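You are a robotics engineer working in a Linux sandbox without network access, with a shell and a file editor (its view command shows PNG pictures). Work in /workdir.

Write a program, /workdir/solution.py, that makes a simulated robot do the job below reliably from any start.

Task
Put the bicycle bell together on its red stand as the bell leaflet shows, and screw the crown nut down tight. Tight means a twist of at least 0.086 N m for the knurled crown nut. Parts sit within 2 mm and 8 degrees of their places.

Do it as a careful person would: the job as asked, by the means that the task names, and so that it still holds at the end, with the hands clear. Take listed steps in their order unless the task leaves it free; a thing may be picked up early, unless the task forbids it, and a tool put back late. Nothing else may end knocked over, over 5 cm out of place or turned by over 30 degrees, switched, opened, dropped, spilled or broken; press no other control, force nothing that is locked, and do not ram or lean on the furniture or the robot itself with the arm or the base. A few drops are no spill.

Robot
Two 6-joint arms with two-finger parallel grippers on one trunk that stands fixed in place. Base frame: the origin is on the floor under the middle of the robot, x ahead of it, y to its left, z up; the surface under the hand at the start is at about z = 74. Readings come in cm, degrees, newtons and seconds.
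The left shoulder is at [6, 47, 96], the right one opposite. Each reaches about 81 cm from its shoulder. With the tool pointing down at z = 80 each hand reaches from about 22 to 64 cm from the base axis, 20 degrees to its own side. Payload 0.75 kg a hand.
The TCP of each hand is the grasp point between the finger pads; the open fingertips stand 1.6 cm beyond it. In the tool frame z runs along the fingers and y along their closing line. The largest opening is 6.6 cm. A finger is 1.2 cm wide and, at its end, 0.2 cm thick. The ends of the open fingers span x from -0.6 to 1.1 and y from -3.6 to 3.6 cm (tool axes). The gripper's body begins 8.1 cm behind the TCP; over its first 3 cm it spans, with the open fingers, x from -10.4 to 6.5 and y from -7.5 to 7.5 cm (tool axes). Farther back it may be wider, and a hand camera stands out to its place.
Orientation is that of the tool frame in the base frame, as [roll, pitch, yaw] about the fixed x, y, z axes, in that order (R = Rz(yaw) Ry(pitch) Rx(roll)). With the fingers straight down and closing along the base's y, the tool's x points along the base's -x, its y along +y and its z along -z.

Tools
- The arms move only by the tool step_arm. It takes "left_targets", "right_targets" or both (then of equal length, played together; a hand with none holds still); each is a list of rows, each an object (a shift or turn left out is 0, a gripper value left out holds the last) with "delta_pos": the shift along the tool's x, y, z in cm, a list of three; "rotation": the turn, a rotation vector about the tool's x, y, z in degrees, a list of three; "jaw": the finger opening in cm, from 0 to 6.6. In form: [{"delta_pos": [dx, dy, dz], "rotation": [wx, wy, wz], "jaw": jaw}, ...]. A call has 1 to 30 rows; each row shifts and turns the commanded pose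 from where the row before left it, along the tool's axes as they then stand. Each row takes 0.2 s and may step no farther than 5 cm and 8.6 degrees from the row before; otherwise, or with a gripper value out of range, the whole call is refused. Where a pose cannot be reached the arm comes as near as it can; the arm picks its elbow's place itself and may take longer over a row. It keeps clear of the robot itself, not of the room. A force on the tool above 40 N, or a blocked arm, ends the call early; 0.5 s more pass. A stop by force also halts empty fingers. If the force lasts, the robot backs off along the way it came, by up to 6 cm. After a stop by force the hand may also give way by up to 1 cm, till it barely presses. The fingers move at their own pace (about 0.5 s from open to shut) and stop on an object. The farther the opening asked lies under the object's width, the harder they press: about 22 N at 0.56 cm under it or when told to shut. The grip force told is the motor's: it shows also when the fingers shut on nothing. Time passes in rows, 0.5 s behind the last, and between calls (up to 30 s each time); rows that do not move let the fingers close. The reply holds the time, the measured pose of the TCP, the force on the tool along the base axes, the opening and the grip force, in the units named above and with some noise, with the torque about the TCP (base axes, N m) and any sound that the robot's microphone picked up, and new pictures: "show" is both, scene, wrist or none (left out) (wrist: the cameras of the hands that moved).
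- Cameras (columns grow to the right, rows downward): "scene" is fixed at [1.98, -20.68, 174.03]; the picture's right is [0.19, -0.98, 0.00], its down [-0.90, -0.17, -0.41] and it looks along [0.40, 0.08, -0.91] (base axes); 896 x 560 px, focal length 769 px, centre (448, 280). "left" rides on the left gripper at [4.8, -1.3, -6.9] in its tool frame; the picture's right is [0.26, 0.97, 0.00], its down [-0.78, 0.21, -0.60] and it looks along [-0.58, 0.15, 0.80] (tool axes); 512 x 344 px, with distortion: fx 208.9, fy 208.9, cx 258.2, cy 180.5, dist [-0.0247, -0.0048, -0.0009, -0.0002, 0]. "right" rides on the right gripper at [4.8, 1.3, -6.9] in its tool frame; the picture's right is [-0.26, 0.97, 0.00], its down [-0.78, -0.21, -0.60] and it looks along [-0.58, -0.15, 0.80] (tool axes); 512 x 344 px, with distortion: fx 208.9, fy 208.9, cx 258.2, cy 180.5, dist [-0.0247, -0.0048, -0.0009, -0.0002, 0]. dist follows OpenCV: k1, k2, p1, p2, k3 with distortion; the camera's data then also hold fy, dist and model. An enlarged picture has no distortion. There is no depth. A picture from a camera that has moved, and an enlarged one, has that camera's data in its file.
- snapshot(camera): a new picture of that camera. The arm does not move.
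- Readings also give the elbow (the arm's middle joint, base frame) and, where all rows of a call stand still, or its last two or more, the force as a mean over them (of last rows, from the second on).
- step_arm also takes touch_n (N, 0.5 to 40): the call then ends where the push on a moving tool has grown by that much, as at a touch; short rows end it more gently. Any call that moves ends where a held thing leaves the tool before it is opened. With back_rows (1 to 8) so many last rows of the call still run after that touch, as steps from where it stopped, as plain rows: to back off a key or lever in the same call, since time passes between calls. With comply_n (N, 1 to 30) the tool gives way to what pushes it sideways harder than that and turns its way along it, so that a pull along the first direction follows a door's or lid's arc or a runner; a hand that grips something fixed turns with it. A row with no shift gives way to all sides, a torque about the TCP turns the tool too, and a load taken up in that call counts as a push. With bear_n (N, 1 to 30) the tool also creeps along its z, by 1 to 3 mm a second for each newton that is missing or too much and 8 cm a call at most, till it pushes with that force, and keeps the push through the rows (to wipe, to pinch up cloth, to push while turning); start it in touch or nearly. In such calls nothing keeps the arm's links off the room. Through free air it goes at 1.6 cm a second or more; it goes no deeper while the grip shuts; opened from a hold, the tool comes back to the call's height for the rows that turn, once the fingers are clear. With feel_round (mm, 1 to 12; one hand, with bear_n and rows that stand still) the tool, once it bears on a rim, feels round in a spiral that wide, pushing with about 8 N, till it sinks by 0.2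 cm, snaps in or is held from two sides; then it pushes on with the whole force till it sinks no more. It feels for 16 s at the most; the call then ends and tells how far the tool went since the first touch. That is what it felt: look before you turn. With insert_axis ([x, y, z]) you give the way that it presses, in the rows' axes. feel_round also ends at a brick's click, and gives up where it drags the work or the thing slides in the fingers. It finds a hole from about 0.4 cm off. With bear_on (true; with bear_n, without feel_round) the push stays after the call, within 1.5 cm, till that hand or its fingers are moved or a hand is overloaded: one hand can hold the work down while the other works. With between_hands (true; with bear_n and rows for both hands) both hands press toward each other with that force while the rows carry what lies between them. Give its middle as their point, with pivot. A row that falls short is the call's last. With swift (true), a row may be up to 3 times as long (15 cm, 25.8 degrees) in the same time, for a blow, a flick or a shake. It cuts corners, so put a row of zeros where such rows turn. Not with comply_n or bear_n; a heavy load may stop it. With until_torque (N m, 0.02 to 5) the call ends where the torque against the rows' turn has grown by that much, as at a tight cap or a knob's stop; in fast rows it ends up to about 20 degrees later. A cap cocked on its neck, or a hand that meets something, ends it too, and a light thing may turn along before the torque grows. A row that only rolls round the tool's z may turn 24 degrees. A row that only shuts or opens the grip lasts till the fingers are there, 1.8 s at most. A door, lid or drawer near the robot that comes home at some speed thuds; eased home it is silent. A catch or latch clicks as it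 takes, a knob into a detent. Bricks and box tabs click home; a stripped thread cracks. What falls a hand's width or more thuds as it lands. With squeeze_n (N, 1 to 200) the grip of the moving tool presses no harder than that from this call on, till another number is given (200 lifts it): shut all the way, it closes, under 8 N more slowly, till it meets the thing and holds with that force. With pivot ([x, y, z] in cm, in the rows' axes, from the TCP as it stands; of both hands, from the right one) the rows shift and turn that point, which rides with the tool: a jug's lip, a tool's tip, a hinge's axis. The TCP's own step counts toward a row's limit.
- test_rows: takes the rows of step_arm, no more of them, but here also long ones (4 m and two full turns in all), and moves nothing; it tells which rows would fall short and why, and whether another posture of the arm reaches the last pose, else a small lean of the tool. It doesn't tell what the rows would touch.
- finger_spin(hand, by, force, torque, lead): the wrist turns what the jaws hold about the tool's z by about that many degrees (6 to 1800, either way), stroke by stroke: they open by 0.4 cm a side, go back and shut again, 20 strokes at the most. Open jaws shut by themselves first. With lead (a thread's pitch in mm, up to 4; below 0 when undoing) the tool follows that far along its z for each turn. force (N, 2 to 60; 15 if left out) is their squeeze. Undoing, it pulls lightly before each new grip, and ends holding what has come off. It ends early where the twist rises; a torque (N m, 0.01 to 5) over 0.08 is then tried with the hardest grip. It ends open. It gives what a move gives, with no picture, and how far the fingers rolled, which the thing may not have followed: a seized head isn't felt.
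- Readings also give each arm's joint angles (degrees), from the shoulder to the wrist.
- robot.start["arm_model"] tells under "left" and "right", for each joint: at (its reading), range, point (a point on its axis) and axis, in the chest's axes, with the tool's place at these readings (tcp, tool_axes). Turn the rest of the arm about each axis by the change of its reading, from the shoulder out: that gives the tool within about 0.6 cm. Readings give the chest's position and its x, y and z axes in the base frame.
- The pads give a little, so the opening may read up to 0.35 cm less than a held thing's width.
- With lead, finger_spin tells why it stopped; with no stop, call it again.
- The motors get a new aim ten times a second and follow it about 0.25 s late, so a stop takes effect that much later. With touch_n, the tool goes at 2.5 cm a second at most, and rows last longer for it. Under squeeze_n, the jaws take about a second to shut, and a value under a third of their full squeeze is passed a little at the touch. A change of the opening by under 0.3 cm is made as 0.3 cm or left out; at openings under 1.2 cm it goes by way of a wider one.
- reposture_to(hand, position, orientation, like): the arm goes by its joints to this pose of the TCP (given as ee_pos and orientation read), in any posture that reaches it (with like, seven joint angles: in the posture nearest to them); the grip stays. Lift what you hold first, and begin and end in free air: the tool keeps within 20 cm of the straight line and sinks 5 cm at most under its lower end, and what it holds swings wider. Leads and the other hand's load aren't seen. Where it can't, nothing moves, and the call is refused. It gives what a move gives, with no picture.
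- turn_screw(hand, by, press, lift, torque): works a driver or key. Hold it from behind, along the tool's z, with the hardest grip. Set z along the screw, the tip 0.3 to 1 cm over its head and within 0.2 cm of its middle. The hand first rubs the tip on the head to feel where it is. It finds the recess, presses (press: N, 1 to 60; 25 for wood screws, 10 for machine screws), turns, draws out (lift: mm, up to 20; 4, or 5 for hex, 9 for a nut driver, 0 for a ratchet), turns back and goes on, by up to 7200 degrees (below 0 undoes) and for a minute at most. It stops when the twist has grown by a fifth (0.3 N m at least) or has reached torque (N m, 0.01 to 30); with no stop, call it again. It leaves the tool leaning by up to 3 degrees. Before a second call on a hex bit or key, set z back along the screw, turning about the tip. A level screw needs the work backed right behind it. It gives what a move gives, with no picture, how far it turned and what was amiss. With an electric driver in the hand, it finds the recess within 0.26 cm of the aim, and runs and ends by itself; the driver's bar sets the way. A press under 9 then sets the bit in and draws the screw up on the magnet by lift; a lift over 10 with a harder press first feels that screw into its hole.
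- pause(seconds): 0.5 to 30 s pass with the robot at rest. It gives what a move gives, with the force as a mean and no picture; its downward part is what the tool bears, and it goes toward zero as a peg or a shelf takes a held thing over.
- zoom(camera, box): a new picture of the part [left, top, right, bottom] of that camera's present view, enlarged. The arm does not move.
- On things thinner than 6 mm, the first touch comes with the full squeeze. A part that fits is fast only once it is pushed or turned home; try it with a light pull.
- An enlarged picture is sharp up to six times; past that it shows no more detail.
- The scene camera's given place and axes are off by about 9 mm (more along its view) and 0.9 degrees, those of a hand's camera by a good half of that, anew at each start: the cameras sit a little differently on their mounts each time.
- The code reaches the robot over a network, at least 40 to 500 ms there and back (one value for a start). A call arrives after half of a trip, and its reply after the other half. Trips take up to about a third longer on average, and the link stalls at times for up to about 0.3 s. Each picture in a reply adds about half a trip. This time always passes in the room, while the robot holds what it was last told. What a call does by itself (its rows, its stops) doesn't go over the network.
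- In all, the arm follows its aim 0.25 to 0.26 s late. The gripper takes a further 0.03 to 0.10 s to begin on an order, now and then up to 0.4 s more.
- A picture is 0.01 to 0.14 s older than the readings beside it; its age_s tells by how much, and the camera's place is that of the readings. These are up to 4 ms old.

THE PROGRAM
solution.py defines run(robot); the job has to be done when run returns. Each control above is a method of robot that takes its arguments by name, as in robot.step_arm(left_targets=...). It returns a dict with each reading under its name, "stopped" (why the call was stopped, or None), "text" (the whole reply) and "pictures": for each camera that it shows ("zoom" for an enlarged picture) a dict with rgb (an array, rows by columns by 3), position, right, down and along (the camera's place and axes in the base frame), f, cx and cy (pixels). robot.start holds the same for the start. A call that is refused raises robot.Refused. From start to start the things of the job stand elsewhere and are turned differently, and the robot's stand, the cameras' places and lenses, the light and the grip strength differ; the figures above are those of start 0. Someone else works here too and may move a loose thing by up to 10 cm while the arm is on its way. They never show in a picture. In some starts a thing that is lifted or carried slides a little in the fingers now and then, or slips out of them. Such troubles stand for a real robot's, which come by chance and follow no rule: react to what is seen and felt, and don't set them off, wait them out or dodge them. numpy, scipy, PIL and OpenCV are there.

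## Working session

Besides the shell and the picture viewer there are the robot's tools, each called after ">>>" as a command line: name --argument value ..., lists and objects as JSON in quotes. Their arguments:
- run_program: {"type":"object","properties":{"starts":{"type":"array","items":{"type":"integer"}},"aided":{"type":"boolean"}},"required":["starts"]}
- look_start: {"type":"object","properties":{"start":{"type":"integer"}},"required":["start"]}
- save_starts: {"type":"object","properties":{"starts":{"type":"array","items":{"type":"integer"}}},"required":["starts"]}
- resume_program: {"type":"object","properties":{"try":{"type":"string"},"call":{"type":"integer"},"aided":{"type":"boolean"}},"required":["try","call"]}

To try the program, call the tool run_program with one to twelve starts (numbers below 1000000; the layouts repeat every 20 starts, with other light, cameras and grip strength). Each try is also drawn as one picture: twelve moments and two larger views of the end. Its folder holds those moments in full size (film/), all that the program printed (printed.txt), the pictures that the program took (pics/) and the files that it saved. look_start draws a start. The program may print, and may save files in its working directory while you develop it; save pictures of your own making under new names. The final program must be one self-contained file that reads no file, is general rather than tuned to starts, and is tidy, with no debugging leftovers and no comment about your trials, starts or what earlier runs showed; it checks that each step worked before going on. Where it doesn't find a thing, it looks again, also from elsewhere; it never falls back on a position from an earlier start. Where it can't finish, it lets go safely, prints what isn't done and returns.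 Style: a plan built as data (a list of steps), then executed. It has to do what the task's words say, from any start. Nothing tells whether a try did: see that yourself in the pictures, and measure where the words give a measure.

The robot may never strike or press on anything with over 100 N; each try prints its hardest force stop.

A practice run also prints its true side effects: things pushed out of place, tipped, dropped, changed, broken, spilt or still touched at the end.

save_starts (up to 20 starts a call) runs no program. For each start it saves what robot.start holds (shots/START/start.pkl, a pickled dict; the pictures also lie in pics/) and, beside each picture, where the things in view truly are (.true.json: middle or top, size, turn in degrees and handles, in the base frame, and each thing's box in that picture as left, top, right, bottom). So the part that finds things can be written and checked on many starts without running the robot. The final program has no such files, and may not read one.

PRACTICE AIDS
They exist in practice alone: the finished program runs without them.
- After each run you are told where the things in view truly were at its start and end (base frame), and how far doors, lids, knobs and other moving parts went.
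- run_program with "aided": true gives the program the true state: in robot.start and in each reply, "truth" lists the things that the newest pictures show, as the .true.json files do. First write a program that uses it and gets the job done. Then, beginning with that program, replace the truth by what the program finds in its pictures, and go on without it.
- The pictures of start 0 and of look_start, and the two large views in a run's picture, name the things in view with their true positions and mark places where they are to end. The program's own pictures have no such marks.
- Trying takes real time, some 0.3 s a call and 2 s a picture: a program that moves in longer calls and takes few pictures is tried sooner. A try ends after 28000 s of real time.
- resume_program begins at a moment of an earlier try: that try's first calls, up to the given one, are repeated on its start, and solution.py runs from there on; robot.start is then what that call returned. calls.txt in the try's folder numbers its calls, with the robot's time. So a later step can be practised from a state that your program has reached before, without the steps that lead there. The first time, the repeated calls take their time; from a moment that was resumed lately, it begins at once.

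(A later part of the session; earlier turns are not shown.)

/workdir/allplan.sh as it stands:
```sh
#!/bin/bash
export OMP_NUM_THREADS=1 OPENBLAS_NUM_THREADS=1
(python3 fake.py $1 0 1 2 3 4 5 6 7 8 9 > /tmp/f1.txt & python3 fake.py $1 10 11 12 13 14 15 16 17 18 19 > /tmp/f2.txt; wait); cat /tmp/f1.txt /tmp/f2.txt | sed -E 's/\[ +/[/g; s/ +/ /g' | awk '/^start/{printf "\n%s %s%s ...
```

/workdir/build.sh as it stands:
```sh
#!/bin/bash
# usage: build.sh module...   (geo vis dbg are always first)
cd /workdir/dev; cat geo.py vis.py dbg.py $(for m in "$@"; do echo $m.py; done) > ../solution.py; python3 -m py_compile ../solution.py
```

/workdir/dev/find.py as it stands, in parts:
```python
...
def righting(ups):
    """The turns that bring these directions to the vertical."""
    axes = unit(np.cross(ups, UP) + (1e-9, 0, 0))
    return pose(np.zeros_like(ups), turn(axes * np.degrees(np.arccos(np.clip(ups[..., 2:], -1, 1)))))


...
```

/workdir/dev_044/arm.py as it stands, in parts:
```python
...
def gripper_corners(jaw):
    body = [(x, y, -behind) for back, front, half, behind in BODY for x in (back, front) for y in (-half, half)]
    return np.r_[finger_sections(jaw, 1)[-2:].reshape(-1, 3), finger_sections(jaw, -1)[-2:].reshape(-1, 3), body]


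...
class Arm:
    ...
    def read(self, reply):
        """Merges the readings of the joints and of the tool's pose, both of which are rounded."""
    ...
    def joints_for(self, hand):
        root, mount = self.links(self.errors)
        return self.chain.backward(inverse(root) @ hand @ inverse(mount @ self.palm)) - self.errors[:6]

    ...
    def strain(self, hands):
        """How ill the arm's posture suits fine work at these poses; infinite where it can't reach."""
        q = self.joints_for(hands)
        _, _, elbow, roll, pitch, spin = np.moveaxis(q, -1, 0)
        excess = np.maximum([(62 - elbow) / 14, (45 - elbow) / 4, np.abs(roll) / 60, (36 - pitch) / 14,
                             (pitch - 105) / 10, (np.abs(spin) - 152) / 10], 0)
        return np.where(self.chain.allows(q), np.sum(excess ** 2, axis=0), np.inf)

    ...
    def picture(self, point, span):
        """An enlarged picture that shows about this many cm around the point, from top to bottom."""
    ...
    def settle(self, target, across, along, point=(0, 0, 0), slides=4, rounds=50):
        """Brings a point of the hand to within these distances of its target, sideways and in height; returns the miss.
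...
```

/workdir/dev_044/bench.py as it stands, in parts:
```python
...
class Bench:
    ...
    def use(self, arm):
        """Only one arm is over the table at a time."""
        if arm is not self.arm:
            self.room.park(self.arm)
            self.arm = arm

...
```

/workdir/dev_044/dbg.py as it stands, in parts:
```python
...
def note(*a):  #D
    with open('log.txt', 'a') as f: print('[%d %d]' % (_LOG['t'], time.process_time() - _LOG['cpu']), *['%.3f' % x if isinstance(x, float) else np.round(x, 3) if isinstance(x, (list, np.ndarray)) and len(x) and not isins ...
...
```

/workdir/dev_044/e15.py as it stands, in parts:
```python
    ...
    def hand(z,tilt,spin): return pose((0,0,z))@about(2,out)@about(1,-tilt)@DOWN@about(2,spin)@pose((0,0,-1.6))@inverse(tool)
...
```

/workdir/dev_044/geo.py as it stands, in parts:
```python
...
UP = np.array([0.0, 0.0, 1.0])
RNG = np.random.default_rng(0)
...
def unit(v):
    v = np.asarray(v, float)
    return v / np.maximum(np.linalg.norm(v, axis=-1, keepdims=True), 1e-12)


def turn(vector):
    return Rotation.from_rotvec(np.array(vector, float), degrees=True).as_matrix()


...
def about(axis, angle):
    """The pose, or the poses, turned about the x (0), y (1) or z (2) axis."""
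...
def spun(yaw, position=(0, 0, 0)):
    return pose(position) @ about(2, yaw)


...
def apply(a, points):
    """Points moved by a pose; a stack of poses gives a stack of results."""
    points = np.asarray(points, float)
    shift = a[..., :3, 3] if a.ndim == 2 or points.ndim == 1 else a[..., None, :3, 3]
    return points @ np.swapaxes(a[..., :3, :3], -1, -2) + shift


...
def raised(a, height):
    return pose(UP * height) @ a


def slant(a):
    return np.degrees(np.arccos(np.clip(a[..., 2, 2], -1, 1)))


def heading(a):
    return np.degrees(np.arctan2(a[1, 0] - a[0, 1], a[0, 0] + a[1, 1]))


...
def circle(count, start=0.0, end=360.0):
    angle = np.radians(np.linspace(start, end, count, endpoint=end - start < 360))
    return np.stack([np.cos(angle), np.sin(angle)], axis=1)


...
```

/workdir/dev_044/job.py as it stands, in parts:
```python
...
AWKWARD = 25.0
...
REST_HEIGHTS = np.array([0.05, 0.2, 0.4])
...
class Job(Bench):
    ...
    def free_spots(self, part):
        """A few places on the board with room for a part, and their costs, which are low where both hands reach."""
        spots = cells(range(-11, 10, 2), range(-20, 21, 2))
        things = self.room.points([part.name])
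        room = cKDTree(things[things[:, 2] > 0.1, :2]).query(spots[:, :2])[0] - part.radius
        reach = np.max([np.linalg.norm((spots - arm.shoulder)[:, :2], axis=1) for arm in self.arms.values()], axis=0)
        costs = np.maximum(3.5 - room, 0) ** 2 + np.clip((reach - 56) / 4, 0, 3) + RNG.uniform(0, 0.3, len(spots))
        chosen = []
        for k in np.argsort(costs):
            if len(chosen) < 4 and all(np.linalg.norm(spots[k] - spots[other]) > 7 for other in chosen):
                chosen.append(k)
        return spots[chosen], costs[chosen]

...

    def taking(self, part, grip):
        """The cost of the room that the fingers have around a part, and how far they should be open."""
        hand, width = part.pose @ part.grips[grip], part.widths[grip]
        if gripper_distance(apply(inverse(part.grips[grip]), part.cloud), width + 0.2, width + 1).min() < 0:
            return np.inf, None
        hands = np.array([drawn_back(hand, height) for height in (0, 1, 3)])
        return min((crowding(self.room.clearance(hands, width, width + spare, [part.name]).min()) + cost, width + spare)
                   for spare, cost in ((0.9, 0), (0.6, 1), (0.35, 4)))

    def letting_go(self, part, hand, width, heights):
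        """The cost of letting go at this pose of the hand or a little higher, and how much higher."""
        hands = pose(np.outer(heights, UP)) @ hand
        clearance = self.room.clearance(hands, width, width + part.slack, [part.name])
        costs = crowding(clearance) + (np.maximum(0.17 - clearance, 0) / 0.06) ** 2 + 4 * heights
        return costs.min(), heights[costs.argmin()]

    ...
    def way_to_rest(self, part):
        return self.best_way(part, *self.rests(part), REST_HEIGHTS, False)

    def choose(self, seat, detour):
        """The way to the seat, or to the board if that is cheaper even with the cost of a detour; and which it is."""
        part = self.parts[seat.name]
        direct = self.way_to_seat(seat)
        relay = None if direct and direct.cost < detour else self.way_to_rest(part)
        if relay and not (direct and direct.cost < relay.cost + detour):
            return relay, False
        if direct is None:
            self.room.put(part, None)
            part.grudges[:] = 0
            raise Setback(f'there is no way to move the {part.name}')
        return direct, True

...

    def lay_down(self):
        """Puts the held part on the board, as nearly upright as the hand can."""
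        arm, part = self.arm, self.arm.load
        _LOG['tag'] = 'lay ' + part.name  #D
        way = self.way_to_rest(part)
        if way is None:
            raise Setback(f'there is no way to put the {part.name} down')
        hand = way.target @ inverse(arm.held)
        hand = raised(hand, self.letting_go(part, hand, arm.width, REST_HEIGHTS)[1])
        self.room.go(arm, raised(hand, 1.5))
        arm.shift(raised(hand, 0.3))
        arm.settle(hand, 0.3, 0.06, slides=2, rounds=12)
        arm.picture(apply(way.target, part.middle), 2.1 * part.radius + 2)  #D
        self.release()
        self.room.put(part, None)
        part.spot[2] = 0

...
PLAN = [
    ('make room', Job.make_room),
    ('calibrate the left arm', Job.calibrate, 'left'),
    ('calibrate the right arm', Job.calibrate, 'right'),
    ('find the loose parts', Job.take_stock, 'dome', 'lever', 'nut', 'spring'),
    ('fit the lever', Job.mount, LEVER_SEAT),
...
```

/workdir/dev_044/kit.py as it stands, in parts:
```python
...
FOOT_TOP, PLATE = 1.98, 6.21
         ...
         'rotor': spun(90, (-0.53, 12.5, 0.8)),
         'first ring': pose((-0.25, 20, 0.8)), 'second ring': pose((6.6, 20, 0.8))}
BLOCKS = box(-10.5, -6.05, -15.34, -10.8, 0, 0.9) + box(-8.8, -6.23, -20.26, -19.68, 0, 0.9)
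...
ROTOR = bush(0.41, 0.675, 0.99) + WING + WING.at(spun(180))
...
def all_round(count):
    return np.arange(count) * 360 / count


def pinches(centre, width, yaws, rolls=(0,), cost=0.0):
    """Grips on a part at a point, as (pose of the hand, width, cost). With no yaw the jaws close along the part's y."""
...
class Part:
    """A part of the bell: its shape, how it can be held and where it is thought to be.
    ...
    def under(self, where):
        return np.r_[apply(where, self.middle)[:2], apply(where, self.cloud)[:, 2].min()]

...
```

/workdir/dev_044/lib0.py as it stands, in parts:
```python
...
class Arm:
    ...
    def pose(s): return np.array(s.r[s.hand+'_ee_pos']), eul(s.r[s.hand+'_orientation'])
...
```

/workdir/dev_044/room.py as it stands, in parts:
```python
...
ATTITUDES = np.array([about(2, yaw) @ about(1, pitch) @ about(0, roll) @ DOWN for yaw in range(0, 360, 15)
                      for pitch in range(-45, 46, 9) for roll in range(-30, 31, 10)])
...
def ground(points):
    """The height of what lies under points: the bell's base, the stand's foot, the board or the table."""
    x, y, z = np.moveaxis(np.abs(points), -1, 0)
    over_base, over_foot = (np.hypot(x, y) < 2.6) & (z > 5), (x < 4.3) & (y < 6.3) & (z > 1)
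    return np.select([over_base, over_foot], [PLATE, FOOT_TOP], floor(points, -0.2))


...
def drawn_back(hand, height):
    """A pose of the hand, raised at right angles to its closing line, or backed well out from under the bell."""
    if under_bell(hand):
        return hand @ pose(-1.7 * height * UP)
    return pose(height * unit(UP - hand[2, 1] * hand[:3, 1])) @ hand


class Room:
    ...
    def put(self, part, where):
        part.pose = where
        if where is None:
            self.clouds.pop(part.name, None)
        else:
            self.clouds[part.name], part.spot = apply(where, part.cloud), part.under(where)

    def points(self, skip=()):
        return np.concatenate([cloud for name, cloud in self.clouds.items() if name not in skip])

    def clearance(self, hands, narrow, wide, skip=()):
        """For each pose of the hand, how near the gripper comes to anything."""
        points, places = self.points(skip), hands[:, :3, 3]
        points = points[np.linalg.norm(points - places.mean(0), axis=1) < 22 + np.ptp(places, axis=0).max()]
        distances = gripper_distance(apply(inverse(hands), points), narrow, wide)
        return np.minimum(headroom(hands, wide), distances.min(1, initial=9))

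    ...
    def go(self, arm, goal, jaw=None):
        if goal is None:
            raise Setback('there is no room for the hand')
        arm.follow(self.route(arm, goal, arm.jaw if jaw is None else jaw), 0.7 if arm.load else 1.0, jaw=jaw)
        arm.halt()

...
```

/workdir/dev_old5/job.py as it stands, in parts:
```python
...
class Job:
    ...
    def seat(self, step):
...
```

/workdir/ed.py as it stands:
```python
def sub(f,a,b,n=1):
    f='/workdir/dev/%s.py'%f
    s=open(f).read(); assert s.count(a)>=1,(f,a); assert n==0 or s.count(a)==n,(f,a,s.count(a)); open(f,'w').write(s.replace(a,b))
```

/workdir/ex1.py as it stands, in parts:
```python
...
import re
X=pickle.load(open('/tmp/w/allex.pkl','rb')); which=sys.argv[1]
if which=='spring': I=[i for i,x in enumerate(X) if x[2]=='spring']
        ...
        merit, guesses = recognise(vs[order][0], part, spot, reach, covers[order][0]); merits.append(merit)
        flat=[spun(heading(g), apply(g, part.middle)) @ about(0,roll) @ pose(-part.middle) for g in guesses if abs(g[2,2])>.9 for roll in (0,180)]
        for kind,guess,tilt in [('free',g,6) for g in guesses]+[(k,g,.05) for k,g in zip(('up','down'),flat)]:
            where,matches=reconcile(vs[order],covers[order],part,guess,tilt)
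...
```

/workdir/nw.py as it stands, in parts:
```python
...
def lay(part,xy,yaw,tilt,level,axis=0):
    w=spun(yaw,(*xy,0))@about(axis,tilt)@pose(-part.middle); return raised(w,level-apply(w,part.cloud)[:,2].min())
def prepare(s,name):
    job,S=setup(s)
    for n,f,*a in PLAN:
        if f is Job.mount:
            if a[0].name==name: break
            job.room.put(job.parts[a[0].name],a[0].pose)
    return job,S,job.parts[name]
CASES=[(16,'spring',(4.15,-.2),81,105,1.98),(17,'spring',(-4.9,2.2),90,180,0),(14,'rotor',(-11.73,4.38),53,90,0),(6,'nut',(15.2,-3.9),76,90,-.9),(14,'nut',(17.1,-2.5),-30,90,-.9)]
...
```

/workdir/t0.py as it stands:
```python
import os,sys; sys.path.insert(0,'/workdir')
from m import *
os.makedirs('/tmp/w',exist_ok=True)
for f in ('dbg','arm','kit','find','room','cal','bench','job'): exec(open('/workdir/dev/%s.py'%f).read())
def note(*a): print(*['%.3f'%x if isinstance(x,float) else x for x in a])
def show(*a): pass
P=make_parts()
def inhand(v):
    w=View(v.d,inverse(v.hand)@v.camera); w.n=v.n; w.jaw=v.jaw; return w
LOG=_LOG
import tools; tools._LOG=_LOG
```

```bash
cd /workdir && export OMP_NUM_THREADS=1 OPENBLAS_NUM_THREADS=1; kill -- -$(cat /tmp/bash_jobs.1000/c5757707be2b/pid); pkill -f ex1.py; sleep 1
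./allplan.sh all > /tmp/w/plan_before.txt; cp /tmp/f1.txt /tmp/w/f1_before.txt; cp /tmp/f2.txt /tmp/w/f2_before.txt; cat /tmp/w/plan_before.txt | cut -c1-220
python3 - <<'E'
s=open('ex1.py').read()
s=s.replace("flat=[spun(heading(g), apply(g, part.middle)) @ about(0,roll) @ pose(-part.middle) for g in guesses if abs(g[2,2])>.9 for roll in (0,180)]",
"flat=[lev(part,g) @ pose(part.middle) @ about(0,roll) @ pose(-part.middle) for g in guesses if abs(g[2,2])>.9 for roll in (0,180)]")
s=s.replace("X=pickle","def lev(part,where):\n    middle=apply(where,part.middle); return pose(middle)@righting(where[:3,2]*np.sign(where[2,2]))@pose(-middle)@where\nX=pickle",1)
s=s.replace("('up','down')","('same','flip')")
open('ex1.py','w').write(s)
E
(setsid nohup python3 ex1.py spring > /tmp/w/o1.txt 2>&1 &) ; (setsid nohup python3 ex1.py other > /tmp/w/o2.txt 2>&1 &)
```

```text
0 [44.-4.]: lev 1.8r e70; spr 4.3r e60; gea 1.5l e57; pin 2.3l e51; rot 1.1l e56; fir 1.9l e57; sec 3.0l e53; dom 9.9l e57; nut 1.1l e58;
1 [44.1.]: lev 3.7r e48; spr REST 0.9l e61; spr 4.6l e47; gea 1.3l e67; pin 1.7l e61; rot 0.9l e67; fir 1.7l e66; sec 2.1l e56; dom 1.8r e59; nut 1.3r e59;
2 [44.-4.]: lev 1.7r e63; spr 4.3r e60; gea 1.5l e57; pin 2.4l e51; rot 1.2l e56; fir 1.9l e57; sec 2.9l e53; dom 1.7r e74; nut 1.2l e58;
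3 [39.6.]: lev 1.0l e62; spr 5.5l e47; gea 1.4l e91; pin 1.7l e87; rot 1.1l e78; fir 1.8l e90; sec 1.9l e83; dom 1.8r e61; nut 1.4l e81;
4 [44.-4.]: lev 8.7r e65; spr 5.0r e80; gea 1.5l e57; pin 2.3l e51; rot 1.1l e56; fir 1.9l e57; sec 2.9l e53; dom 1.8r e74; nut 1.1l e58;
5 [49.1.]: lev REST 1.7r e67; lev 5.1r e90; spr 4.3r e65; gea 1.5l e56; pin 2.4l e51; rot 1.1l e56; fir 2.0l e56; sec 3.0l e52; dom 2.1r e63; nut 1.1l e59;
6 [49.6.]: lev 2.8r e70; spr 3.6l e56; gea 1.4l e65; pin 1.8l e59; rot 1.0l e66; fir 1.7l e64; sec 2.2l e55; dom 3.4r e53; nut 2.4r e54;
7 [39.6.]: lev 1.2r e82; spr 9.6r e65; gea 1.3l e91; pin 1.7l e87; rot 1.1l e78; fir 1.7l e90; sec 1.9l e83; dom 1.9r e61; nut 1.4r e62;
8 [44.6.]: lev 1.9r e73; spr 4.4r e58; gea 1.4l e79; pin 1.8l e75; rot 1.1l e80; fir 1.7l e78; sec 1.9l e71; dom 1.5l e87; nut 1.7r e59;
9 [44.-4.]: lev 2.0l e69; spr REST 14.6r e77; spr REST 10.0r e74; spr 4.2r e60; gea 1.5l e57; pin 2.4l e51; rot 1.2l e56; fir 1.9l e57; sec 3.0l e53; dom 1.7r e74; nut 2.7r e55;
10 [44.-4.]: lev 4.9r e70; spr 4.3r e60; gea 1.5l e57; pin 2.3l e51; rot 1.1l e56; fir 1.9l e57; sec 2.9l e53; dom 1.8r e74; nut 1.3r e74;
11 [44.-4.]: lev 2.1l e69; spr 3.9r e80; gea 1.5l e57; pin 2.4l e51; rot 1.2l e56; fir 1.9l e57; sec 3.0l e53; dom 1.7r e74; nut 1.2l e58;
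12 [44.6.]: lev REST 0.9r e64; lev 2.9l e55; spr 4.5r e58; gea 1.4l e79; pin 1.8l e75; rot 1.1l e80; fir 1.7l e78; sec 1.9l e71; dom 1.5l e79; nut 1.7r e59;
13 [39.1.]: lev 2.2r e59; spr 5.0r e72; gea 1.4l e79; pin 1.7l e74; rot 1.1l e75; fir 1.7l e79; sec 1.9l e70; dom 1.7r e71; nut 1.2r e68;
14 [39.-9.]: lev 2.1r e93; spr 3.9r e75; gea 1.6l e62; pin 2.2r e56; rot 1.5l e56; fir 2.0l e62; sec 3.3l e49; dom 1.7r e97; nut REST 7.9r e61; nut 1.3r e96;
15 [44.-4.]: lev 2.4l e68; spr 4.3r e60; gea 1.5l e57; pin 2.3l e51; rot 1.1l e56; fir 1.9l e57; sec 3.0l e53; dom 2.3l e66; nut 1.3r e74;
16 [49.1.]: lev 4.4r e90; spr 6.5r e63; gea 1.5l e56; pin 2.4l e51; rot 1.1l e56; fir 2.0l e56; sec 3.0l e52; dom 1.6l e62; nut 1.6r e60;
17 [44.11.]: lev REST 5.7r e56; lev 2.3r e55; spr 9.6l e58; gea 1.4l e89; pin 1.8l e85; rot 1.1l e60; fir 1.7l e88; sec 1.9l e83; dom 1.5l e90; nut 1.0l e89;
18 [39.-9.]: lev 2.1r e93; spr 4.0r e75; gea 1.6l e62; pin 2.3r e56; rot 1.5l e56; fir 2.0l e62; sec 3.3l e49; dom 1.8r e97;
19 [44.-4.]: lev 2.1r e66; spr 8.9r e46; gea 1.5l e57; pin 2.3l e51; rot 1.1l e56; fir 1.9l e57; sec 2.9l e53; dom 1.7r e74; nut 1.3r e74;
```

```bash
cd /workdir && export OMP_NUM_THREADS=1 OPENBLAS_NUM_THREADS=1; python3 - <<'E'
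from ed import sub
sub('job',"REST_HEIGHTS = np.array([0.05, 0.2, 0.4])","REST_HEIGHTS = np.array([0.05, 0.2, 0.4, 0.8, 1.3, 1.9])")
sub('job','''        tilts = np.arange(-174, 181, 6)
        lying = np.r_[about(0, tilts), about(1, tilts)] @ pose(-part.middle)
        lying = pose(np.outer(-apply(lying, part.cloud)[..., 2].min(1), UP)) @ lying
        targets = pose(spots)[:, None, None] @ about(2, all_round(12) + RNG.uniform(0, 30))[:, None] @ lying
        costs = costs[:, None, None] + np.interp(slant(targets), (0, 36, 54, 180), (0, 5, 11, 18))
        return targets.reshape(-1, 4, 4), costs.ravel()
''','''        tilts = np.arange(0, 181, 6)
        lying = np.array([about(axis, way * tilts) for axis in (0, 1) for way in (1, -1)]) @ pose(-part.middle)
        heights = -apply(lying, part.cloud)[..., 2].min(-1, keepdims=True)
        # Past the last tilt that still lifts its middle, a part falls on its head.
        crests = np.max(tilts[1:] * (np.diff(heights[..., 0]) > 0.005), axis=1, keepdims=True)
        risks = np.interp(tilts, (0, 36, 54, 180), (0, 5, 11, 18)) + 20 * (tilts > crests - 6)
        yaws = about(2, all_round(12) + RNG.uniform(0, 30))
        targets = (pose(spots)[:, None] @ yaws).reshape(-1, 1, 1, 4, 4) @ pose(heights * UP) @ lying
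        return targets.reshape(-1, 4, 4), np.add.outer(np.repeat(costs, len(yaws)), risks).ravel()
''')
sub('job',"@ grips[:, :3, 2].T < -0.55)","@ grips[:, :3, 2].T < (-0.55 if watch else -0.25))")
sub('kit',"Part('rotor', ROTOR, 2, hub, swings=range(12, 180, 12)),","Part('rotor', ROTOR, 2, hub + pinches((0, 0, 0.12), 4.08, (90, 270), cost=8), swings=range(12, 180, 12)),")
E
./build.sh arm kit find room cal bench job && cat > fl.py <<'E'
# flips of parts that lie upside down
from nw import *
rng=np.random.default_rng(0)
for s in map(int,argv[2:]):
  for name in argv[1].split(','):
    job,S,part=prepare(s,name); seat=[a[0] for n,f,*a in PLAN if f is Job.mount and a[0].name==name][0]
    job.room.put(part,lay(part,(rng.uniform(-10,8),rng.choice([-1,1])*rng.uniform(9,9.5) if rng.random()<.3 else rng.uniform(-24,-10)),rng.uniform(0,360),180,0))
    print(s,S[:2],name,part.spot.round(0))
    for k in range(4):
        t=time.time()
        try: way,direct=job.choose(seat,(7,10,14,18)[k])
        except Setback: print('    NONE'); break
        _,arm,grip,tg=way; g=part.grips[grip]; h=tg@g; p=part.pose@g
        print('    ','seat' if direct else 'rest','%.1f'%way.cost,arm.hand[0],'w',part.widths[grip],'pick',arm.joints_for(p).round().astype(int),'lean %d'%(180-slant(p)),'place',arm.joints_for(h).round().astype(int),'lean %d left %d'%(180-slant(h),slant(tg)),np.round(job.letting_go(part,h,part.widths[grip],seat.heights if direct else REST_HEIGHTS),2),tg[:2,3].round(),'%.1fs'%(time.time()-t))
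        if direct: break
        t=slant(tg); ax=unit(np.cross(UP,tg[:3,2])+(1e-9,0,0)); side=name!='dome' and (name!='rotor' or abs(tg[2,0])<.3)
        end=0 if t<(66 if not side else 50) else 90 if side and t<130 else 180
        m=apply(tg,part.middle); w=pose(m)@pose(axes=turn(ax*(end-t)))@pose(-m)@tg; job.room.put(part,raised(w,-apply(w,part.cloud)[:,2].min()))
E
timeout 560 python3 fl.py dome,rotor 0 14 16
```

```text
0 [44. -4.] dome [ 1. -9.  0.]
     rest 27.3 r w 5.78 pick [23 50 81 56 64 57] lean 48 place [  11   53   92   77   77 -144] lean 72 left 59 [7.6 1.9] [  1. -15.] 0.6s
     seat 1.8 r w 5.78 pick [34 54 61  6 81 18] lean 18 place [ 45  41  74  12  50 144] lean 17 left 0 [0.32 0.08] [0. 0.] 1.1s
0 [44. -4.] rotor [  6. -14.   0.]
     rest 23.8 r w 1.35 pick [33 50 67  0 63 18] lean 0 place [  9  50  94  86  55 -48] lean 60 left 119 [3.2 0.8] [  9. -18.] 1.6s
     rest 16.2 r w 4.08 pick [ 33  61  47 -13  85 -43] lean 17 place [ 69  53  71 -31  79 133] lean 36 left 36 [0.31 0.05] [-11.  -4.] 1.6s
     seat 1.8 r w 1.35 pick [ 58  52  65  -5  80 -15] lean 18 place [42 51 52 19 75 91] lean 17 left 0 [0.33 0.08] [0. 0.] 0.4s
14 [39. -9.] dome [  7. -24.   0.]
     rest 36.5 r w 5.78 pick [ 3 40 95 37 65 47] lean 36 place [  55   52   62   16   86 -114] lean 26 left 119 [0.2  0.05] [-10.   4.] 9.5s
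     rest 35.4 l w 5.78 pick [-56  44  87 -51  37 -88] lean 35 place [-48  57  68 -61  70 137] lean 55 left 90 [0.2  0.05] [-10.   5.] 1.5s
     rest 35.7 l w 5.78 pick [-58  55  58 -26  69 -80] lean 24 place [-50  52  74 -57  62 114] lean 48 left 108 [0.2  0.05] [-10.   5.] 2.3s
     rest 35.6 l w 5.78 pick [-54  51  72 -43  58 -78] lean 36 place [-50  58  62 -51  73 114] lean 48 left 96 [0.2  0.05] [-10.   5.] 1.3s
14 [39. -9.] rotor [ -9. -22.   0.]
     rest 26.3 r w 4.08 pick [ 37  33 109  -2  68  -3] lean 30 place [  43   29  121   71   34 -126] lean 36 left 114 [0.2  0.05] [-11.  -2.] 1.9s
     rest 15.9 l w 4.08 pick [-69  57  54  -2  51   6] lean 18 place [-52  54  69 -41  64 -69] lean 35 left 36 [0.87 0.2 ] [-11.   6.] 0.4s
     seat 1.6 r w 1.35 pick [ 65  51  66  -4  74 -16] lean 12 place [49 48 58  1 86  4] lean 12 left 0 [0.32 0.08] [0. 0.] 0.4s
16 [49.  1.] dome [-0. -9.  0.]
     rest 27.4 r w 5.78 pick [27 52 76 61 55 68] lean 48 place [  14   63   68   84   69 -128] lean 72 left 59 [7.64 1.9 ] [  7. -15.] 0.7s
     seat 2.2 r w 5.78 pick [  37   50   73  -14   36 -149] lean 23 place [  51   52   54  -11   52 -154] lean 24 left 0 [0.32 0.08] [0. 0.] 0.3s
16 [49.  1.] rotor [ -8. -15.   0.]
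    NONE
```

```bash
cd /workdir && export OMP_NUM_THREADS=1 OPENBLAS_NUM_THREADS=1; python3 - <<'E'
from ed import sub
sub('job',"+ 20 * (tilts > crests - 6)","+ np.interp(tilts - crests, (-30, -6, 0), (0, 6, 24))")
sub('job',"if len(chosen) < 4 and all(","if len(chosen) < 7 and all(")
s=open('fl.py').read()
s=s.replace("""    job.room.put(part,lay(part,(rng.uniform(-10,8),rng.choice([-1,1])*rng.uniform(9,9.5) if rng.random()<.3 else rng.uniform(-24,-10)),rng.uniform(0,360),180,0))
""","""    job.room.put(part,None); tree=cKDTree((lambda p:p[p[:,2]>.1,:2])(job.room.points()))
    while True:
        xy=(rng.uniform(-11,9),rng.uniform(-23,23))
        if tree.query(xy)[0]>part.radius+.8: break
    job.room.put(part,lay(part,xy,rng.uniform(0,360),180,0))
""")
open('fl.py','w').write(s)
E
./build.sh arm kit find room cal bench job; timeout 570 python3 fl.py dome 14 16 3 17 8 13 6 1; cat /tmp/w/o1.txt /tmp/w/o2.txt; ls /tmp/w/opt*
```

```text
14 [39. -9.] dome [  2. -11.   0.]
     rest 34.1 r w 5.78 pick [ 17  39 106  64  56  44] lean 48 place [   5   48  106   74   77 -154] lean 72 left 59 [7.64 1.9 ] [  1. -15.] 0.6s
     seat 1.7 r w 5.78 pick [34 43 85  2 70  5] lean 18 place [  52   28   97  -11   39 -151] lean 17 left 0 [0.32 0.08] [0. 0.] 1.5s
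16 [49.  1.] dome [ 8. 15.  0.]
     rest 31.3 l w 5.78 pick [-17  55  70 -59  55 -71] lean 48 place [-28  49 103 -96  66 150] lean 72 left 59 [6.27 1.3 ] [-11.   7.] 0.3s
     seat 1.6 l w 5.78 pick [-61  52  67  24  71  60] lean 24 place [-50  48  62  11  48 155] lean 24 left 0 [0.32 0.08] [0. 0.] 0.7s
3 [39.  6.] dome [  4. -15.   0.]
     rest 41.3 r w 5.78 pick [32 47 81 44 57 70] lean 36 place [64 43 80 19 34 -7] lean 26 left 119 [0.2  0.05] [-11.   1.] 3.9s
     rest 40.5 l w 5.78 pick [-68  58  57  16  97  26] lean 36 place [-43  37  98 -45  59 102] lean 37 left 108 [0.2  0.05] [-10.   3.] 4.7s
     rest 40.5 l w 5.78 pick [-61  51  66   1  87   3] lean 24 place [ -68   56   58   16   97 -109] lean 34 left 126 [0.2  0.05] [-11.   1.] 5.6s
     rest 40.6 l w 5.78 pick [-47  31 109 -48  39 -71] lean 29 place [-39  39 102 -58  61 133] lean 48 left 102 [0.2  0.05] [-10.   3.] 4.9s
17 [44. 11.] dome [ -3. -22.   0.]
     rest 30.0 r w 5.78 pick [28 56 68 46 79 54] lean 48 place [  29   56   83   94   63 -137] lean 72 left 59 [6.16 1.3 ] [  1. -15.] 0.5s
     seat 2.2 l w 5.78 pick [-58  62  48  22  56 119] lean 23 place [-49  30  95  22  36 130] lean 24 left 0 [0.32 0.08] [0. 0.] 0.4s
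8 [44.  6.] dome [  5. -12.   0.]
     rest 39.9 r w 5.78 pick [ 41  45  78  14  35 150] lean 24 place [  41   57   72   67   71 -142] lean 60 left 96 [0.5  0.05] [-10.  -5.] 1.4s
     rest 40.3 r w 5.78 pick [ 56  45  76  18  49 119] lean 18 place [ 43  60  59  52  77 -80] lean 50 left 114 [0.43 0.05] [-10.  -5.] 7.5s
     rest 39.9 r w 5.78 pick [51 45 81 38 46 93] lean 30 place [  42   55   71   61   69 -102] lean 55 left 96 [0.24 0.05] [-10.  -5.] 5.2s
     rest 39.9 r w 5.78 pick [ 56  45  76  19  49 118] lean 18 place [  41   60   65   64   76 -106] lean 60 left 102 [0.36 0.05] [-10.  -5.] 5.8s
13 [39.  1.] dome [  5. -12.   0.]
     rest 34.6 r w 5.78 pick [25 47 87 60 58 57] lean 48 place [  19   49  106   92   69 -153] lean 72 left 59 [7.64 1.9 ] [  1. -15.] 0.9s
     seat 1.7 r w 5.78 pick [44 54 62  2 82  5] lean 18 place [  59   42   71  -11   51 -146] lean 17 left 0 [0.32 0.08] [0. 0.] 1.4s
6 [49.  6.] dome [-9.  4.  0.]
     rest 40.2 l w 5.78 pick [-63  47  80  41  63  62] lean 36 place [ -71   55   63   46   73 -135] lean 43 left 102 [0.2  0.05] [-12.  -5.] 3.0s
     rest 39.9 l w 5.78 pick [-66  52  66  34  64  76] lean 29 place [-72  57  64  52  74 -98] lean 49 left 102 [0.2  0.05] [-12.  -4.] 1.8s
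     rest 35.6 r w 5.78 pick [43 49 83 69 44 68] lean 48 place [  24   57   82   97   60 -137] lean 72 left 59 [7.6 1.9] [  1. -13.] 1.7s
     seat 3.4 r w 5.78 pick [31 58 60 42 58 85] lean 35 place [  56   55   53  -23   41 -141] lean 35 left 0 [0.32 0.08] [0. 0.] 0.3s
1 [44.  1.] dome [  2. -14.   0.]
     rest 34.4 r w 5.78 pick [ 25  41 101  80  41  54] lean 48 place [   8   56   86   87   71 -153] lean 73 left 59 [7.55 1.3 ] [  9. -21.] 0.5s
     seat 1.8 r w 5.78 pick [  34   43   85  -12   36 -147] lean 17 place [  54   48   59   -9   56 -152] lean 17 left 0 [0.32 0.08] [0. 0.] 0.5s
bash: line 729: setsid: command not found
bash: line 729: setsid: command not foundls: cannot access '/tmp/w/opt*': No such file or directory
```

```bash
cd /workdir && export OMP_NUM_THREADS=1 OPENBLAS_NUM_THREADS=1; (nohup python3 ex1.py spring > /tmp/w/o1.txt 2>&1; nohup python3 ex1.py other > /tmp/w/o2.txt 2>&1 ) > /dev/null 2>&1 &
cd /workdir; sleep 20; python3 - <<'E'
from ed import sub
s=open('dev/job.py').read(); a=s.index("        # Past the last tilt"); b=s.index("    def taking")
s=s[:a]+'''        # Past the last tilt that still lifts its middle, a part falls on its head. If it must, any spot is as good.
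        crests = np.max(tilts[1:] * (np.diff(heights[..., 0]) > 0.005), axis=1, keepdims=True)
        topples = np.interp(tilts - crests, (-30, -6, 0), (0, 6, 28)) * RNG.uniform(0.8, 1.2, (len(spots), 1, 1, 1))
        yaws = about(2, all_round(12) + RNG.uniform(0, 30))
        targets = (pose(spots)[:, None] @ yaws)[:, :, None, None] @ pose(heights * UP) @ lying
        costs = costs[:, None, None, None] + np.interp(slant(targets), (0, 36, 54, 180), (0, 5, 11, 18)) + topples
        return targets.reshape(-1, 4, 4), costs.ravel()

'''+s[b:]
open('dev/job.py','w').write(s)
E
./build.sh arm kit find room cal bench job; sed -i 's/for k in range(4):/for k in range(5):/; s/(7,10,14,18)/(7,10,14,18,25)/' fl.py; timeout 500 python3 fl.py dome 14 16 3 17 8 13 6 | cut -c1-150;  timeout 500 python3 fl.py rotor 14 16 3 17 | cut -c1-150; pgrep -f ex1.py
```

```text
14 [39. -9.] dome [  2. -11.   0.]
     rest 34.2 r w 5.78 pick [ 17  39 106  64  56  44] lean 48 place [   5   49  106   74   78 -154] lean 72 left 59 [7.64 1.9 ] [  1. -15.] 0.5s
     seat 1.7 r w 5.78 pick [34 43 85  2 70  4] lean 18 place [  52   28   97  -11   39 -151] lean 17 left 0 [0.32 0.08] [0. 0.] 1.3s
16 [49.  1.] dome [ 8. 15.  0.]
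     rest 30.2 l w 5.78 pick [-17  55  70 -59  55 -71] lean 48 place [-27  51  96 -88  70 145] lean 72 left 59 [6.27 1.3 ] [-11.   7.] 0.4s
     seat 1.6 l w 5.78 pick [-60  55  62  22  76  55] lean 24 place [-50  48  62  11  48 155] lean 24 left 0 [0.32 0.08] [0. 0.] 0.7s
3 [39.  6.] dome [  4. -15.   0.]
     rest 34.3 r w 5.78 pick [28 50 81 57 62 58] lean 48 place [  15   56   85   84   73 -126] lean 73 left 59 [7.6 1.9] [  9. -21.] 1.0s
     seat 1.9 r w 5.78 pick [ 48  52  67 -26  65 -72] lean 24 place [  62   49   61  -16   51 -140] lean 24 left 0 [0.32 0.08] [0. 0.] 0.6s
17 [44. 11.] dome [ -3. -22.   0.]
     rest 28.5 r w 5.78 pick [28 56 68 46 79 54] lean 48 place [  28   63   68   81   73 -128] lean 72 left 59 [6.16 1.3 ] [  1. -15.] 0.5s
     seat 2.1 l w 5.78 pick [-58  61  50  22  55 121] lean 23 place [-49  30  95  22  36 130] lean 24 left 0 [0.32 0.08] [0. 0.] 0.4s
8 [44.  6.] dome [  5. -12.   0.]
     rest 41.8 r w 5.78 pick [  46   45   79  -11   34 -156] lean 24 place [  26   59   64   57   76 -102] lean 54 left 102 [0.2  0.05] [  1. -15.] 1.
     rest 34.5 r w 5.78 pick [28 54 73 55 64 63] lean 48 place [  24   53   94   97   64 -145] lean 72 left 59 [7.64 1.9 ] [  1. -15.] 0.8s
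     seat 2.3 r w 5.78 pick [34 54 65 34 65 75] lean 30 place [ 50  50  59  17  44 146] lean 30 left 0 [0.32 0.08] [0. 0.] 0.5s
13 [39.  1.] dome [  5. -12.   0.]
     rest 35.6 r w 5.78 pick [25 47 87 60 58 57] lean 48 place [  19   49  104   89   70 -152] lean 72 left 59 [7.64 1.9 ] [  1. -15.] 1.0s
     seat 1.7 r w 5.78 pick [44 54 62  1 82  3] lean 18 place [  59   42   71  -11   51 -146] lean 17 left 0 [0.32 0.08] [0. 0.] 1.3s
6 [49.  6.] dome [-9.  4.  0.]
     rest 41.8 l w 5.78 pick [-63  47  80  41  63  62] lean 36 place [ -70   63   58   51   96 -148] lean 61 left 84 [0.2  0.05] [-12.   3.] 0.5s
     rest 32.9 l w 5.78 pick [-65  62  56  38  93  48] lean 48 place [-24  61  75 -66  88 137] lean 72 left 59 [7.64 1.9 ] [-10.   5.] 0.3s
     seat 1.5 l w 5.78 pick [-55  51  67  13  74  40] lean 17 place [-47  45  65  12  55 142] lean 17 left 0 [0.32 0.08] [0. 0.] 1.1s
14 [39. -9.] rotor [  2. -11.   0.]
     rest 28.2 r w 4.08 pick [ 24  35 106  45  44  65] lean 29 place [  20   53   76   26   93 -153] lean 48 left 102 [0.2  0.05] [ -1. -16.] 4.1s
     seat 16.6 r w 4.08 pick [ 51  27 126 -74  34 133] lean 36 place [ 68  34 106 -79  50 -52] lean 54 left 0 [1.21 0.22] [0. 0.] 2.8s
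16 [49.  1.] rotor [-11.  14.   0.]
     rest 24.3 l w 4.08 pick [-59  48  81  33  73  46] lean 35 place [ -72   55   73   62   52 -110] lean 48 left 96 [0.2  0.05] [-11.  -4.] 0.4s
     rest 17.9 r w 4.08 pick [54 52 63  0 65 56] lean 0 place [ 71  51  81 -60  58 119] lean 48 left 42 [0.2  0.05] [-11.  -4.] 0.7s
     seat 1.1 l w 1.35 pick [ -52   49   73  -23   41 -126] lean 24 place [ -42   50   56  -18   56 -133] lean 24 left 0 [0.32 0.08] [0. 0.] 0.1s
3 [39.  6.] rotor [  4. -15.   0.]
     rest 29.8 r w 1.35 pick [46 49 70  0 61 95] lean 0 place [ 20  48 100  93  52 128] lean 60 left 119 [2.9 0.4] [  9. -20.] 1.5s
     rest 16.1 r w 4.08 pick [ 42  58  52  -8  79 -41] lean 11 place [  33   53   76   55   65 -121] lean 48 left 29 [0.2  0.05] [  1. -12.] 0.7s
     seat 1.4 r w 1.35 pick [  55   39   95  -26   28 -128] lean 23 place [ 54  47  63  14  49 146] lean 24 left 0 [0.32 0.08] [0. 0.] 0.1s
17 [44. 11.] rotor [ -3. -22.   0.]
     rest 25.3 r w 4.08 pick [ 62  55  68 -41  76 -55] lean 42 place [  37   52   79   66   47 -111] lean 48 left 90 [0.2  0.05] [ -1. -12.] 0.7s
     rest 18.0 l w 4.08 pick [-50  55  58 -11  51  35] lean 18 place [-62  56  65  43  48  94] lean 35 left 36 [0.88 0.2 ] [  1. -12.] 0.9s
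     seat 3.6 r w 1.35 pick [ 44  46  84  44  22 117] lean 35 place [ 53  56  49  16  41 152] lean 35 left 0 [0.32 0.08] [0. 0.] 0.5s
18340
```

```bash
cd /workdir && export OMP_NUM_THREADS=1 OPENBLAS_NUM_THREADS=1; python3 - <<'E'
from ed import sub
sub('job','''    def choose(self, seat, detour):''','''    def strokes(self, part):
        """Where the fingertips may start to push a lying part, the shift that follows, and each stroke's cost."""
        points, things = apply(part.pose, part.cloud), self.room.points([part.name])
        walls, goals = cKDTree(things[things[:, 2] > part.spot[2] + 0.25]), cKDTree(self.free_spots(part)[0])
        for way in np.c_[circle(12), np.zeros(12)]:
            start = part.spot - way * (np.max((part.spot - points) @ way) + 0.7)
            track = np.linspace(part.spot, part.spot + 3 * way, 8)
            room = walls.query(track)[0]
            if room.min() > min(room[0], part.radius) - 0.1:
                yield start, track[-1] - start, goals.query(track[-1])[0] + RNG.uniform(0, 2)

    def way_to_push(self, part):
        """An arm, and the poses of its hand at both ends of the cheapest stroke that touches nothing but the part."""
        skimming = pose(np.outer(0.12 - apply(ATTITUDES, gripper_corners(0))[:, :16, 2].min(1), UP)) @ ATTITUDES
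        ways = []
        for start, shift, cost in self.strokes(part):
            paths = pose(np.linspace(start, start + shift, 5)) @ skimming[:, None]
            for arm in self.arms.values():
                costs = cost + 0.3 * arm.strain(paths).max(1)
                ways += [(costs[k], arm, paths[k]) for k in np.flatnonzero(costs < 2 * AWKWARD)]
        for _, arm, path in sorted(ways, key=lambda way: way[0]):
            if (self.room.clearance(path, 0, 0, [part.name]).min() > 0.1
                    and self.room.clearance(np.array([drawn_back(path[0], k) for k in (0, 1, 3)]), 0, 0).min() > 0.1):
                return arm, path[0], path[-1]
        return None

    def choose(self, seat, detour):''')
sub('job','''        if direct is None:
            self.room.put(part, None)
''','''        if direct is None:
            self.push_free(part)
            self.room.put(part, None)
''')
sub('job','''    def lay_down(self):''','''    def push_free(self, part):
        """Pushes a part that no grip can get at a little way over board or foot, if a fingertip can."""
        lying = part.spot[2] < min(ground(part.spot), FOOT_TOP) + 0.25
        way = self.way_to_push(part) if lying else None
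        note('PUSH', part.name, lying, *(() if way is None else (way[0].hand, way[1][:3, 3], way[2][:3, 3], way[0].joints_for(way[1]).round())))  #D
        if way:
            arm, start, end = way
            self.use(arm)
            self.room.go(arm, drawn_back(start, 3), 0)
            arm.shift(drawn_back(start, 0.3))
            arm.settle(start, 0.1, 0.06, rounds=12)
            arm.shift(end, 0.1)
            arm.picture(end[:3, 3], 8)  #D
            arm.shift(drawn_back(end, 3))
            self.room.put(part, pose(0.7 * (end - start)[:3, 3]) @ part.pose)

    def lay_down(self):''')
E
./build.sh arm kit find room cal bench job; cat > pu.py <<'E'
from nw import *
for s,name,xy,yaw,tilt,level in CASES[:4]+[(0,'nut',(5.4,0),0,90,0),(3,'first ring',(-5.2,-3),0,0,0),(6,'spring',(4.9,-2),90,0,0),(6,'spring',(2,0),90,0,1.98),(0,'spring',(-1.3,0),90,0,1.98),(14,'lever',(-5.2,0),90,0,0),(0,'spring',(-14.4,0),90,0,-.9),(0,'spring',(12.4,0),90,0,-.9)]:
    job,S,part=prepare(s,name); job.room.put(part,lay(part,xy,yaw,tilt,level)); print(s,name,S[:2],xy)
    for k in range(4):
        t=time.time(); way=job.way_to_rest(part)
        if way: print('   grip %.1f'%way.cost,'%.1fs'%(time.time()-t)); break
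        t1=time.time(); way=job.way_to_push(part)
        if not way: print('   no push','%.1fs %.1fs'%(t1-t,time.time()-t1)); break
        arm,a,b=way; print('   push',arm.hand,a[:3,3].round(1),b[:3,3].round(1),arm.joints_for(a).round(),'lean %d'%(180-slant(a)),'%.1fs %.1fs'%(t1-t,time.time()-t1))
        w=pose(unit((b-a)[:3,3])*3.5)@part.pose; p=apply(w,part.middle); job.room.put(part,raised(w,ground(p)-part.under(w)[2]))
E
timeout 550 python3 pu.py
```

```text
16 spring [49.  1.] (4.15, -0.2)
   no push 1.3s 22.6s
17 spring [44. 11.] (-4.9, 2.2)
   push left [-4.9  4.3  0.3] [-4.9 -0.8  0.3] [-55.  32. 113.  60.  29. 145.] lean 31 2.3s 25.1s
   no push 2.3s 22.7s
14 rotor [39. -9.] (-11.73, 4.38)
   grip 17.7 2.6s
6 nut [49.  6.] (15.2, -3.9)
   no push 0.0s 0.5s
0 nut [44. -4.] (5.4, 0)
   push right [ 5.4 -1.3  0.5] [5.4 3.  0.5] [  30.   59.   62.   53.   59. -104.] lean 45 1.9s 10.5s
   no push 1.7s 18.3s
3 first ring [39.  6.] (-5.2, -3)
   push left [-5.2 -4.3  0.2] [-5.2  0.   0.2] [-66.  46.  80.  25.  49.   9.] lean 19 4.5s 14.0s
   push right [-5.2 -0.8  0.3] [-5.2  3.5  0.3] [ 67.  48.  77. -25.  34.  96.] lean 26 3.8s 19.3s
   grip 2.6 2.6s
6 spring [49.  6.] (4.9, -2)
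   no push 0.3s 5.8s
6 spring [49.  6.] (2, 0)
   no push 1.9s 21.8s
0 spring [44. -4.] (-1.3, 0)
   no push 4.2s 52.7s
14 lever [39. -9.] (-5.2, 0)
   grip 2.0 0.5s
0 spring [44. -4.] (-14.4, 0)
   no push 0.0s 38.2s
0 spring [44. -4.] (12.4, 0)
   no push 0.0s 8.6s
```

```bash
cd /workdir; export OMP_NUM_THREADS=1 OPENBLAS_NUM_THREADS=1; pgrep -f ex1.py; ls -la /tmp/w/opt*; cat /tmp/w/o1.txt /tmp/w/o2.txt
python3 - <<'E'
from ed import sub
s=open('dev/job.py').read(); a=s.index("    def strokes(self"); b=s.index("    def choose(")
s=s[:a]+'''    def strokes(self, part):
        """Tracks along which a fingertip may push a lying part past whatever stands beside it, and their costs."""
        points, things = apply(part.pose, part.cloud), self.room.points([part.name])
        walls = cKDTree(things[things[:, 2] > part.spot[2] + 0.25])
        for way in np.c_[circle(12), np.zeros(12)]:
            start, end = part.spot - way * (np.max((part.spot - points) @ way) + 0.7), part.spot + 4 * way
            room = walls.query(np.linspace(part.spot, end + 2 * way, 12))[0]
            for side in (-0.3, 0, 0.3) if room.min() > min(room[0], part.radius) - 0.1 else ():
                yield np.linspace(start, end, 5) + side * np.cross(UP, way), 5 * abs(side) - min(room[-1], 3)

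    def way_to_push(self, part):
        """An arm, and the poses of its hand at both ends of the cheapest stroke that touches nothing but the part."""
        skimming = pose(np.outer(0.17 - apply(ATTITUDES, gripper_corners(0))[:, :16, 2].min(1), UP)) @ ATTITUDES
        ways = []
        for track, cost in self.strokes(part):
            paths = pose(track) @ RNG.permutation(skimming)[:600, None]
            for arm in self.arms.values():
                costs = cost + 0.3 * arm.strain(paths).max(1)
                ways += [(costs[k], arm, paths[k]) for k in np.flatnonzero(costs < AWKWARD)]
        for _, arm, path in sorted(ways, key=lambda way: way[0]):
            if (all(self.room.clearance(hand[None], 0, 0, [part.name]) > 0.08 for hand in path)
                    and self.room.clearance(np.array([drawn_back(path[0], k) for k in (0, 1, 3)]), 0, 0).min() > 0.08):
                return arm, path[0], path[-1]
        return None

'''+s[b:]
open('dev/job.py','w').write(s)
E
./build.sh arm kit find room cal bench job; sed -i 's/\*3.5)@part.pose/*4.5)@part.pose/' pu.py; timeout 550 python3 pu.py
```

```text
18484
-rw-r--r-- 1 agent agent 444040 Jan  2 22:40 /tmp/w/opt_spring.pkl
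16 spring [49.  1.] (4.15, -0.2)
   no push 1.4s 4.8s
17 spring [44. 11.] (-4.9, 2.2)
   push left [-4.9  0.1  0.4] [-4.9  6.2  0.4] [-62.  45.  88.  43.  56.   6.] lean 34 2.4s 2.4s
   push left [-3.9  8.4  0.4] [-6.9  3.2  0.4] [ -47.   31.  109.   33.   35. -117.] lean 20 2.2s 1.7s
   grip 22.2 6.4s
14 rotor [39. -9.] (-11.73, 4.38)
   grip 16.0 1.3s
6 nut [49.  6.] (15.2, -3.9)
   no push 0.0s 0.4s
0 nut [44. -4.] (5.4, 0)
   no push 1.9s 5.2s
3 first ring [39.  6.] (-5.2, -3)
   push left [-5.2 -1.7  0.2] [-5.2 -7.   0.2] [-65.  42.  88.  26.  45.   8.] lean 19 4.3s 1.5s
   grip 2.6 4.0s
6 spring [49.  6.] (4.9, -2)
   no push 0.4s 2.0s
6 spring [49.  6.] (2, 0)
   no push 1.9s 4.9s
0 spring [44. -4.] (-1.3, 0)
   no push 4.3s 11.8s
14 lever [39. -9.] (-5.2, 0)
   grip 1.9 0.5s
0 spring [44. -4.] (-14.4, 0)
   push right [-14.7   2.1  -0.7] [-14.7  -4.   -0.7] [ 63.  47.  76.   0.  57. -27.] lean 0 0.0s 10.6s
   push right [-14.7  -2.4  -0.5] [-14.7  -8.5  -0.5] [ 62.  53.  66.  -5.  81. 140.] lean 20 0.0s 9.7s
   push right [-14.7  -6.9  -0.7] [-14.7 -13.   -0.7] [ 57.  35. 100.   0.  45. -33.] lean 0 0.0s 8.9s
   push right [-14.7 -11.4  -0.7] [-14.7 -17.5  -0.7] [ 56.  33. 104.  -7.  50. 151.] lean 8 0.0s 7.7s
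0 spring [44. -4.] (12.4, 0)
   no push 0.0s 3.0s
```

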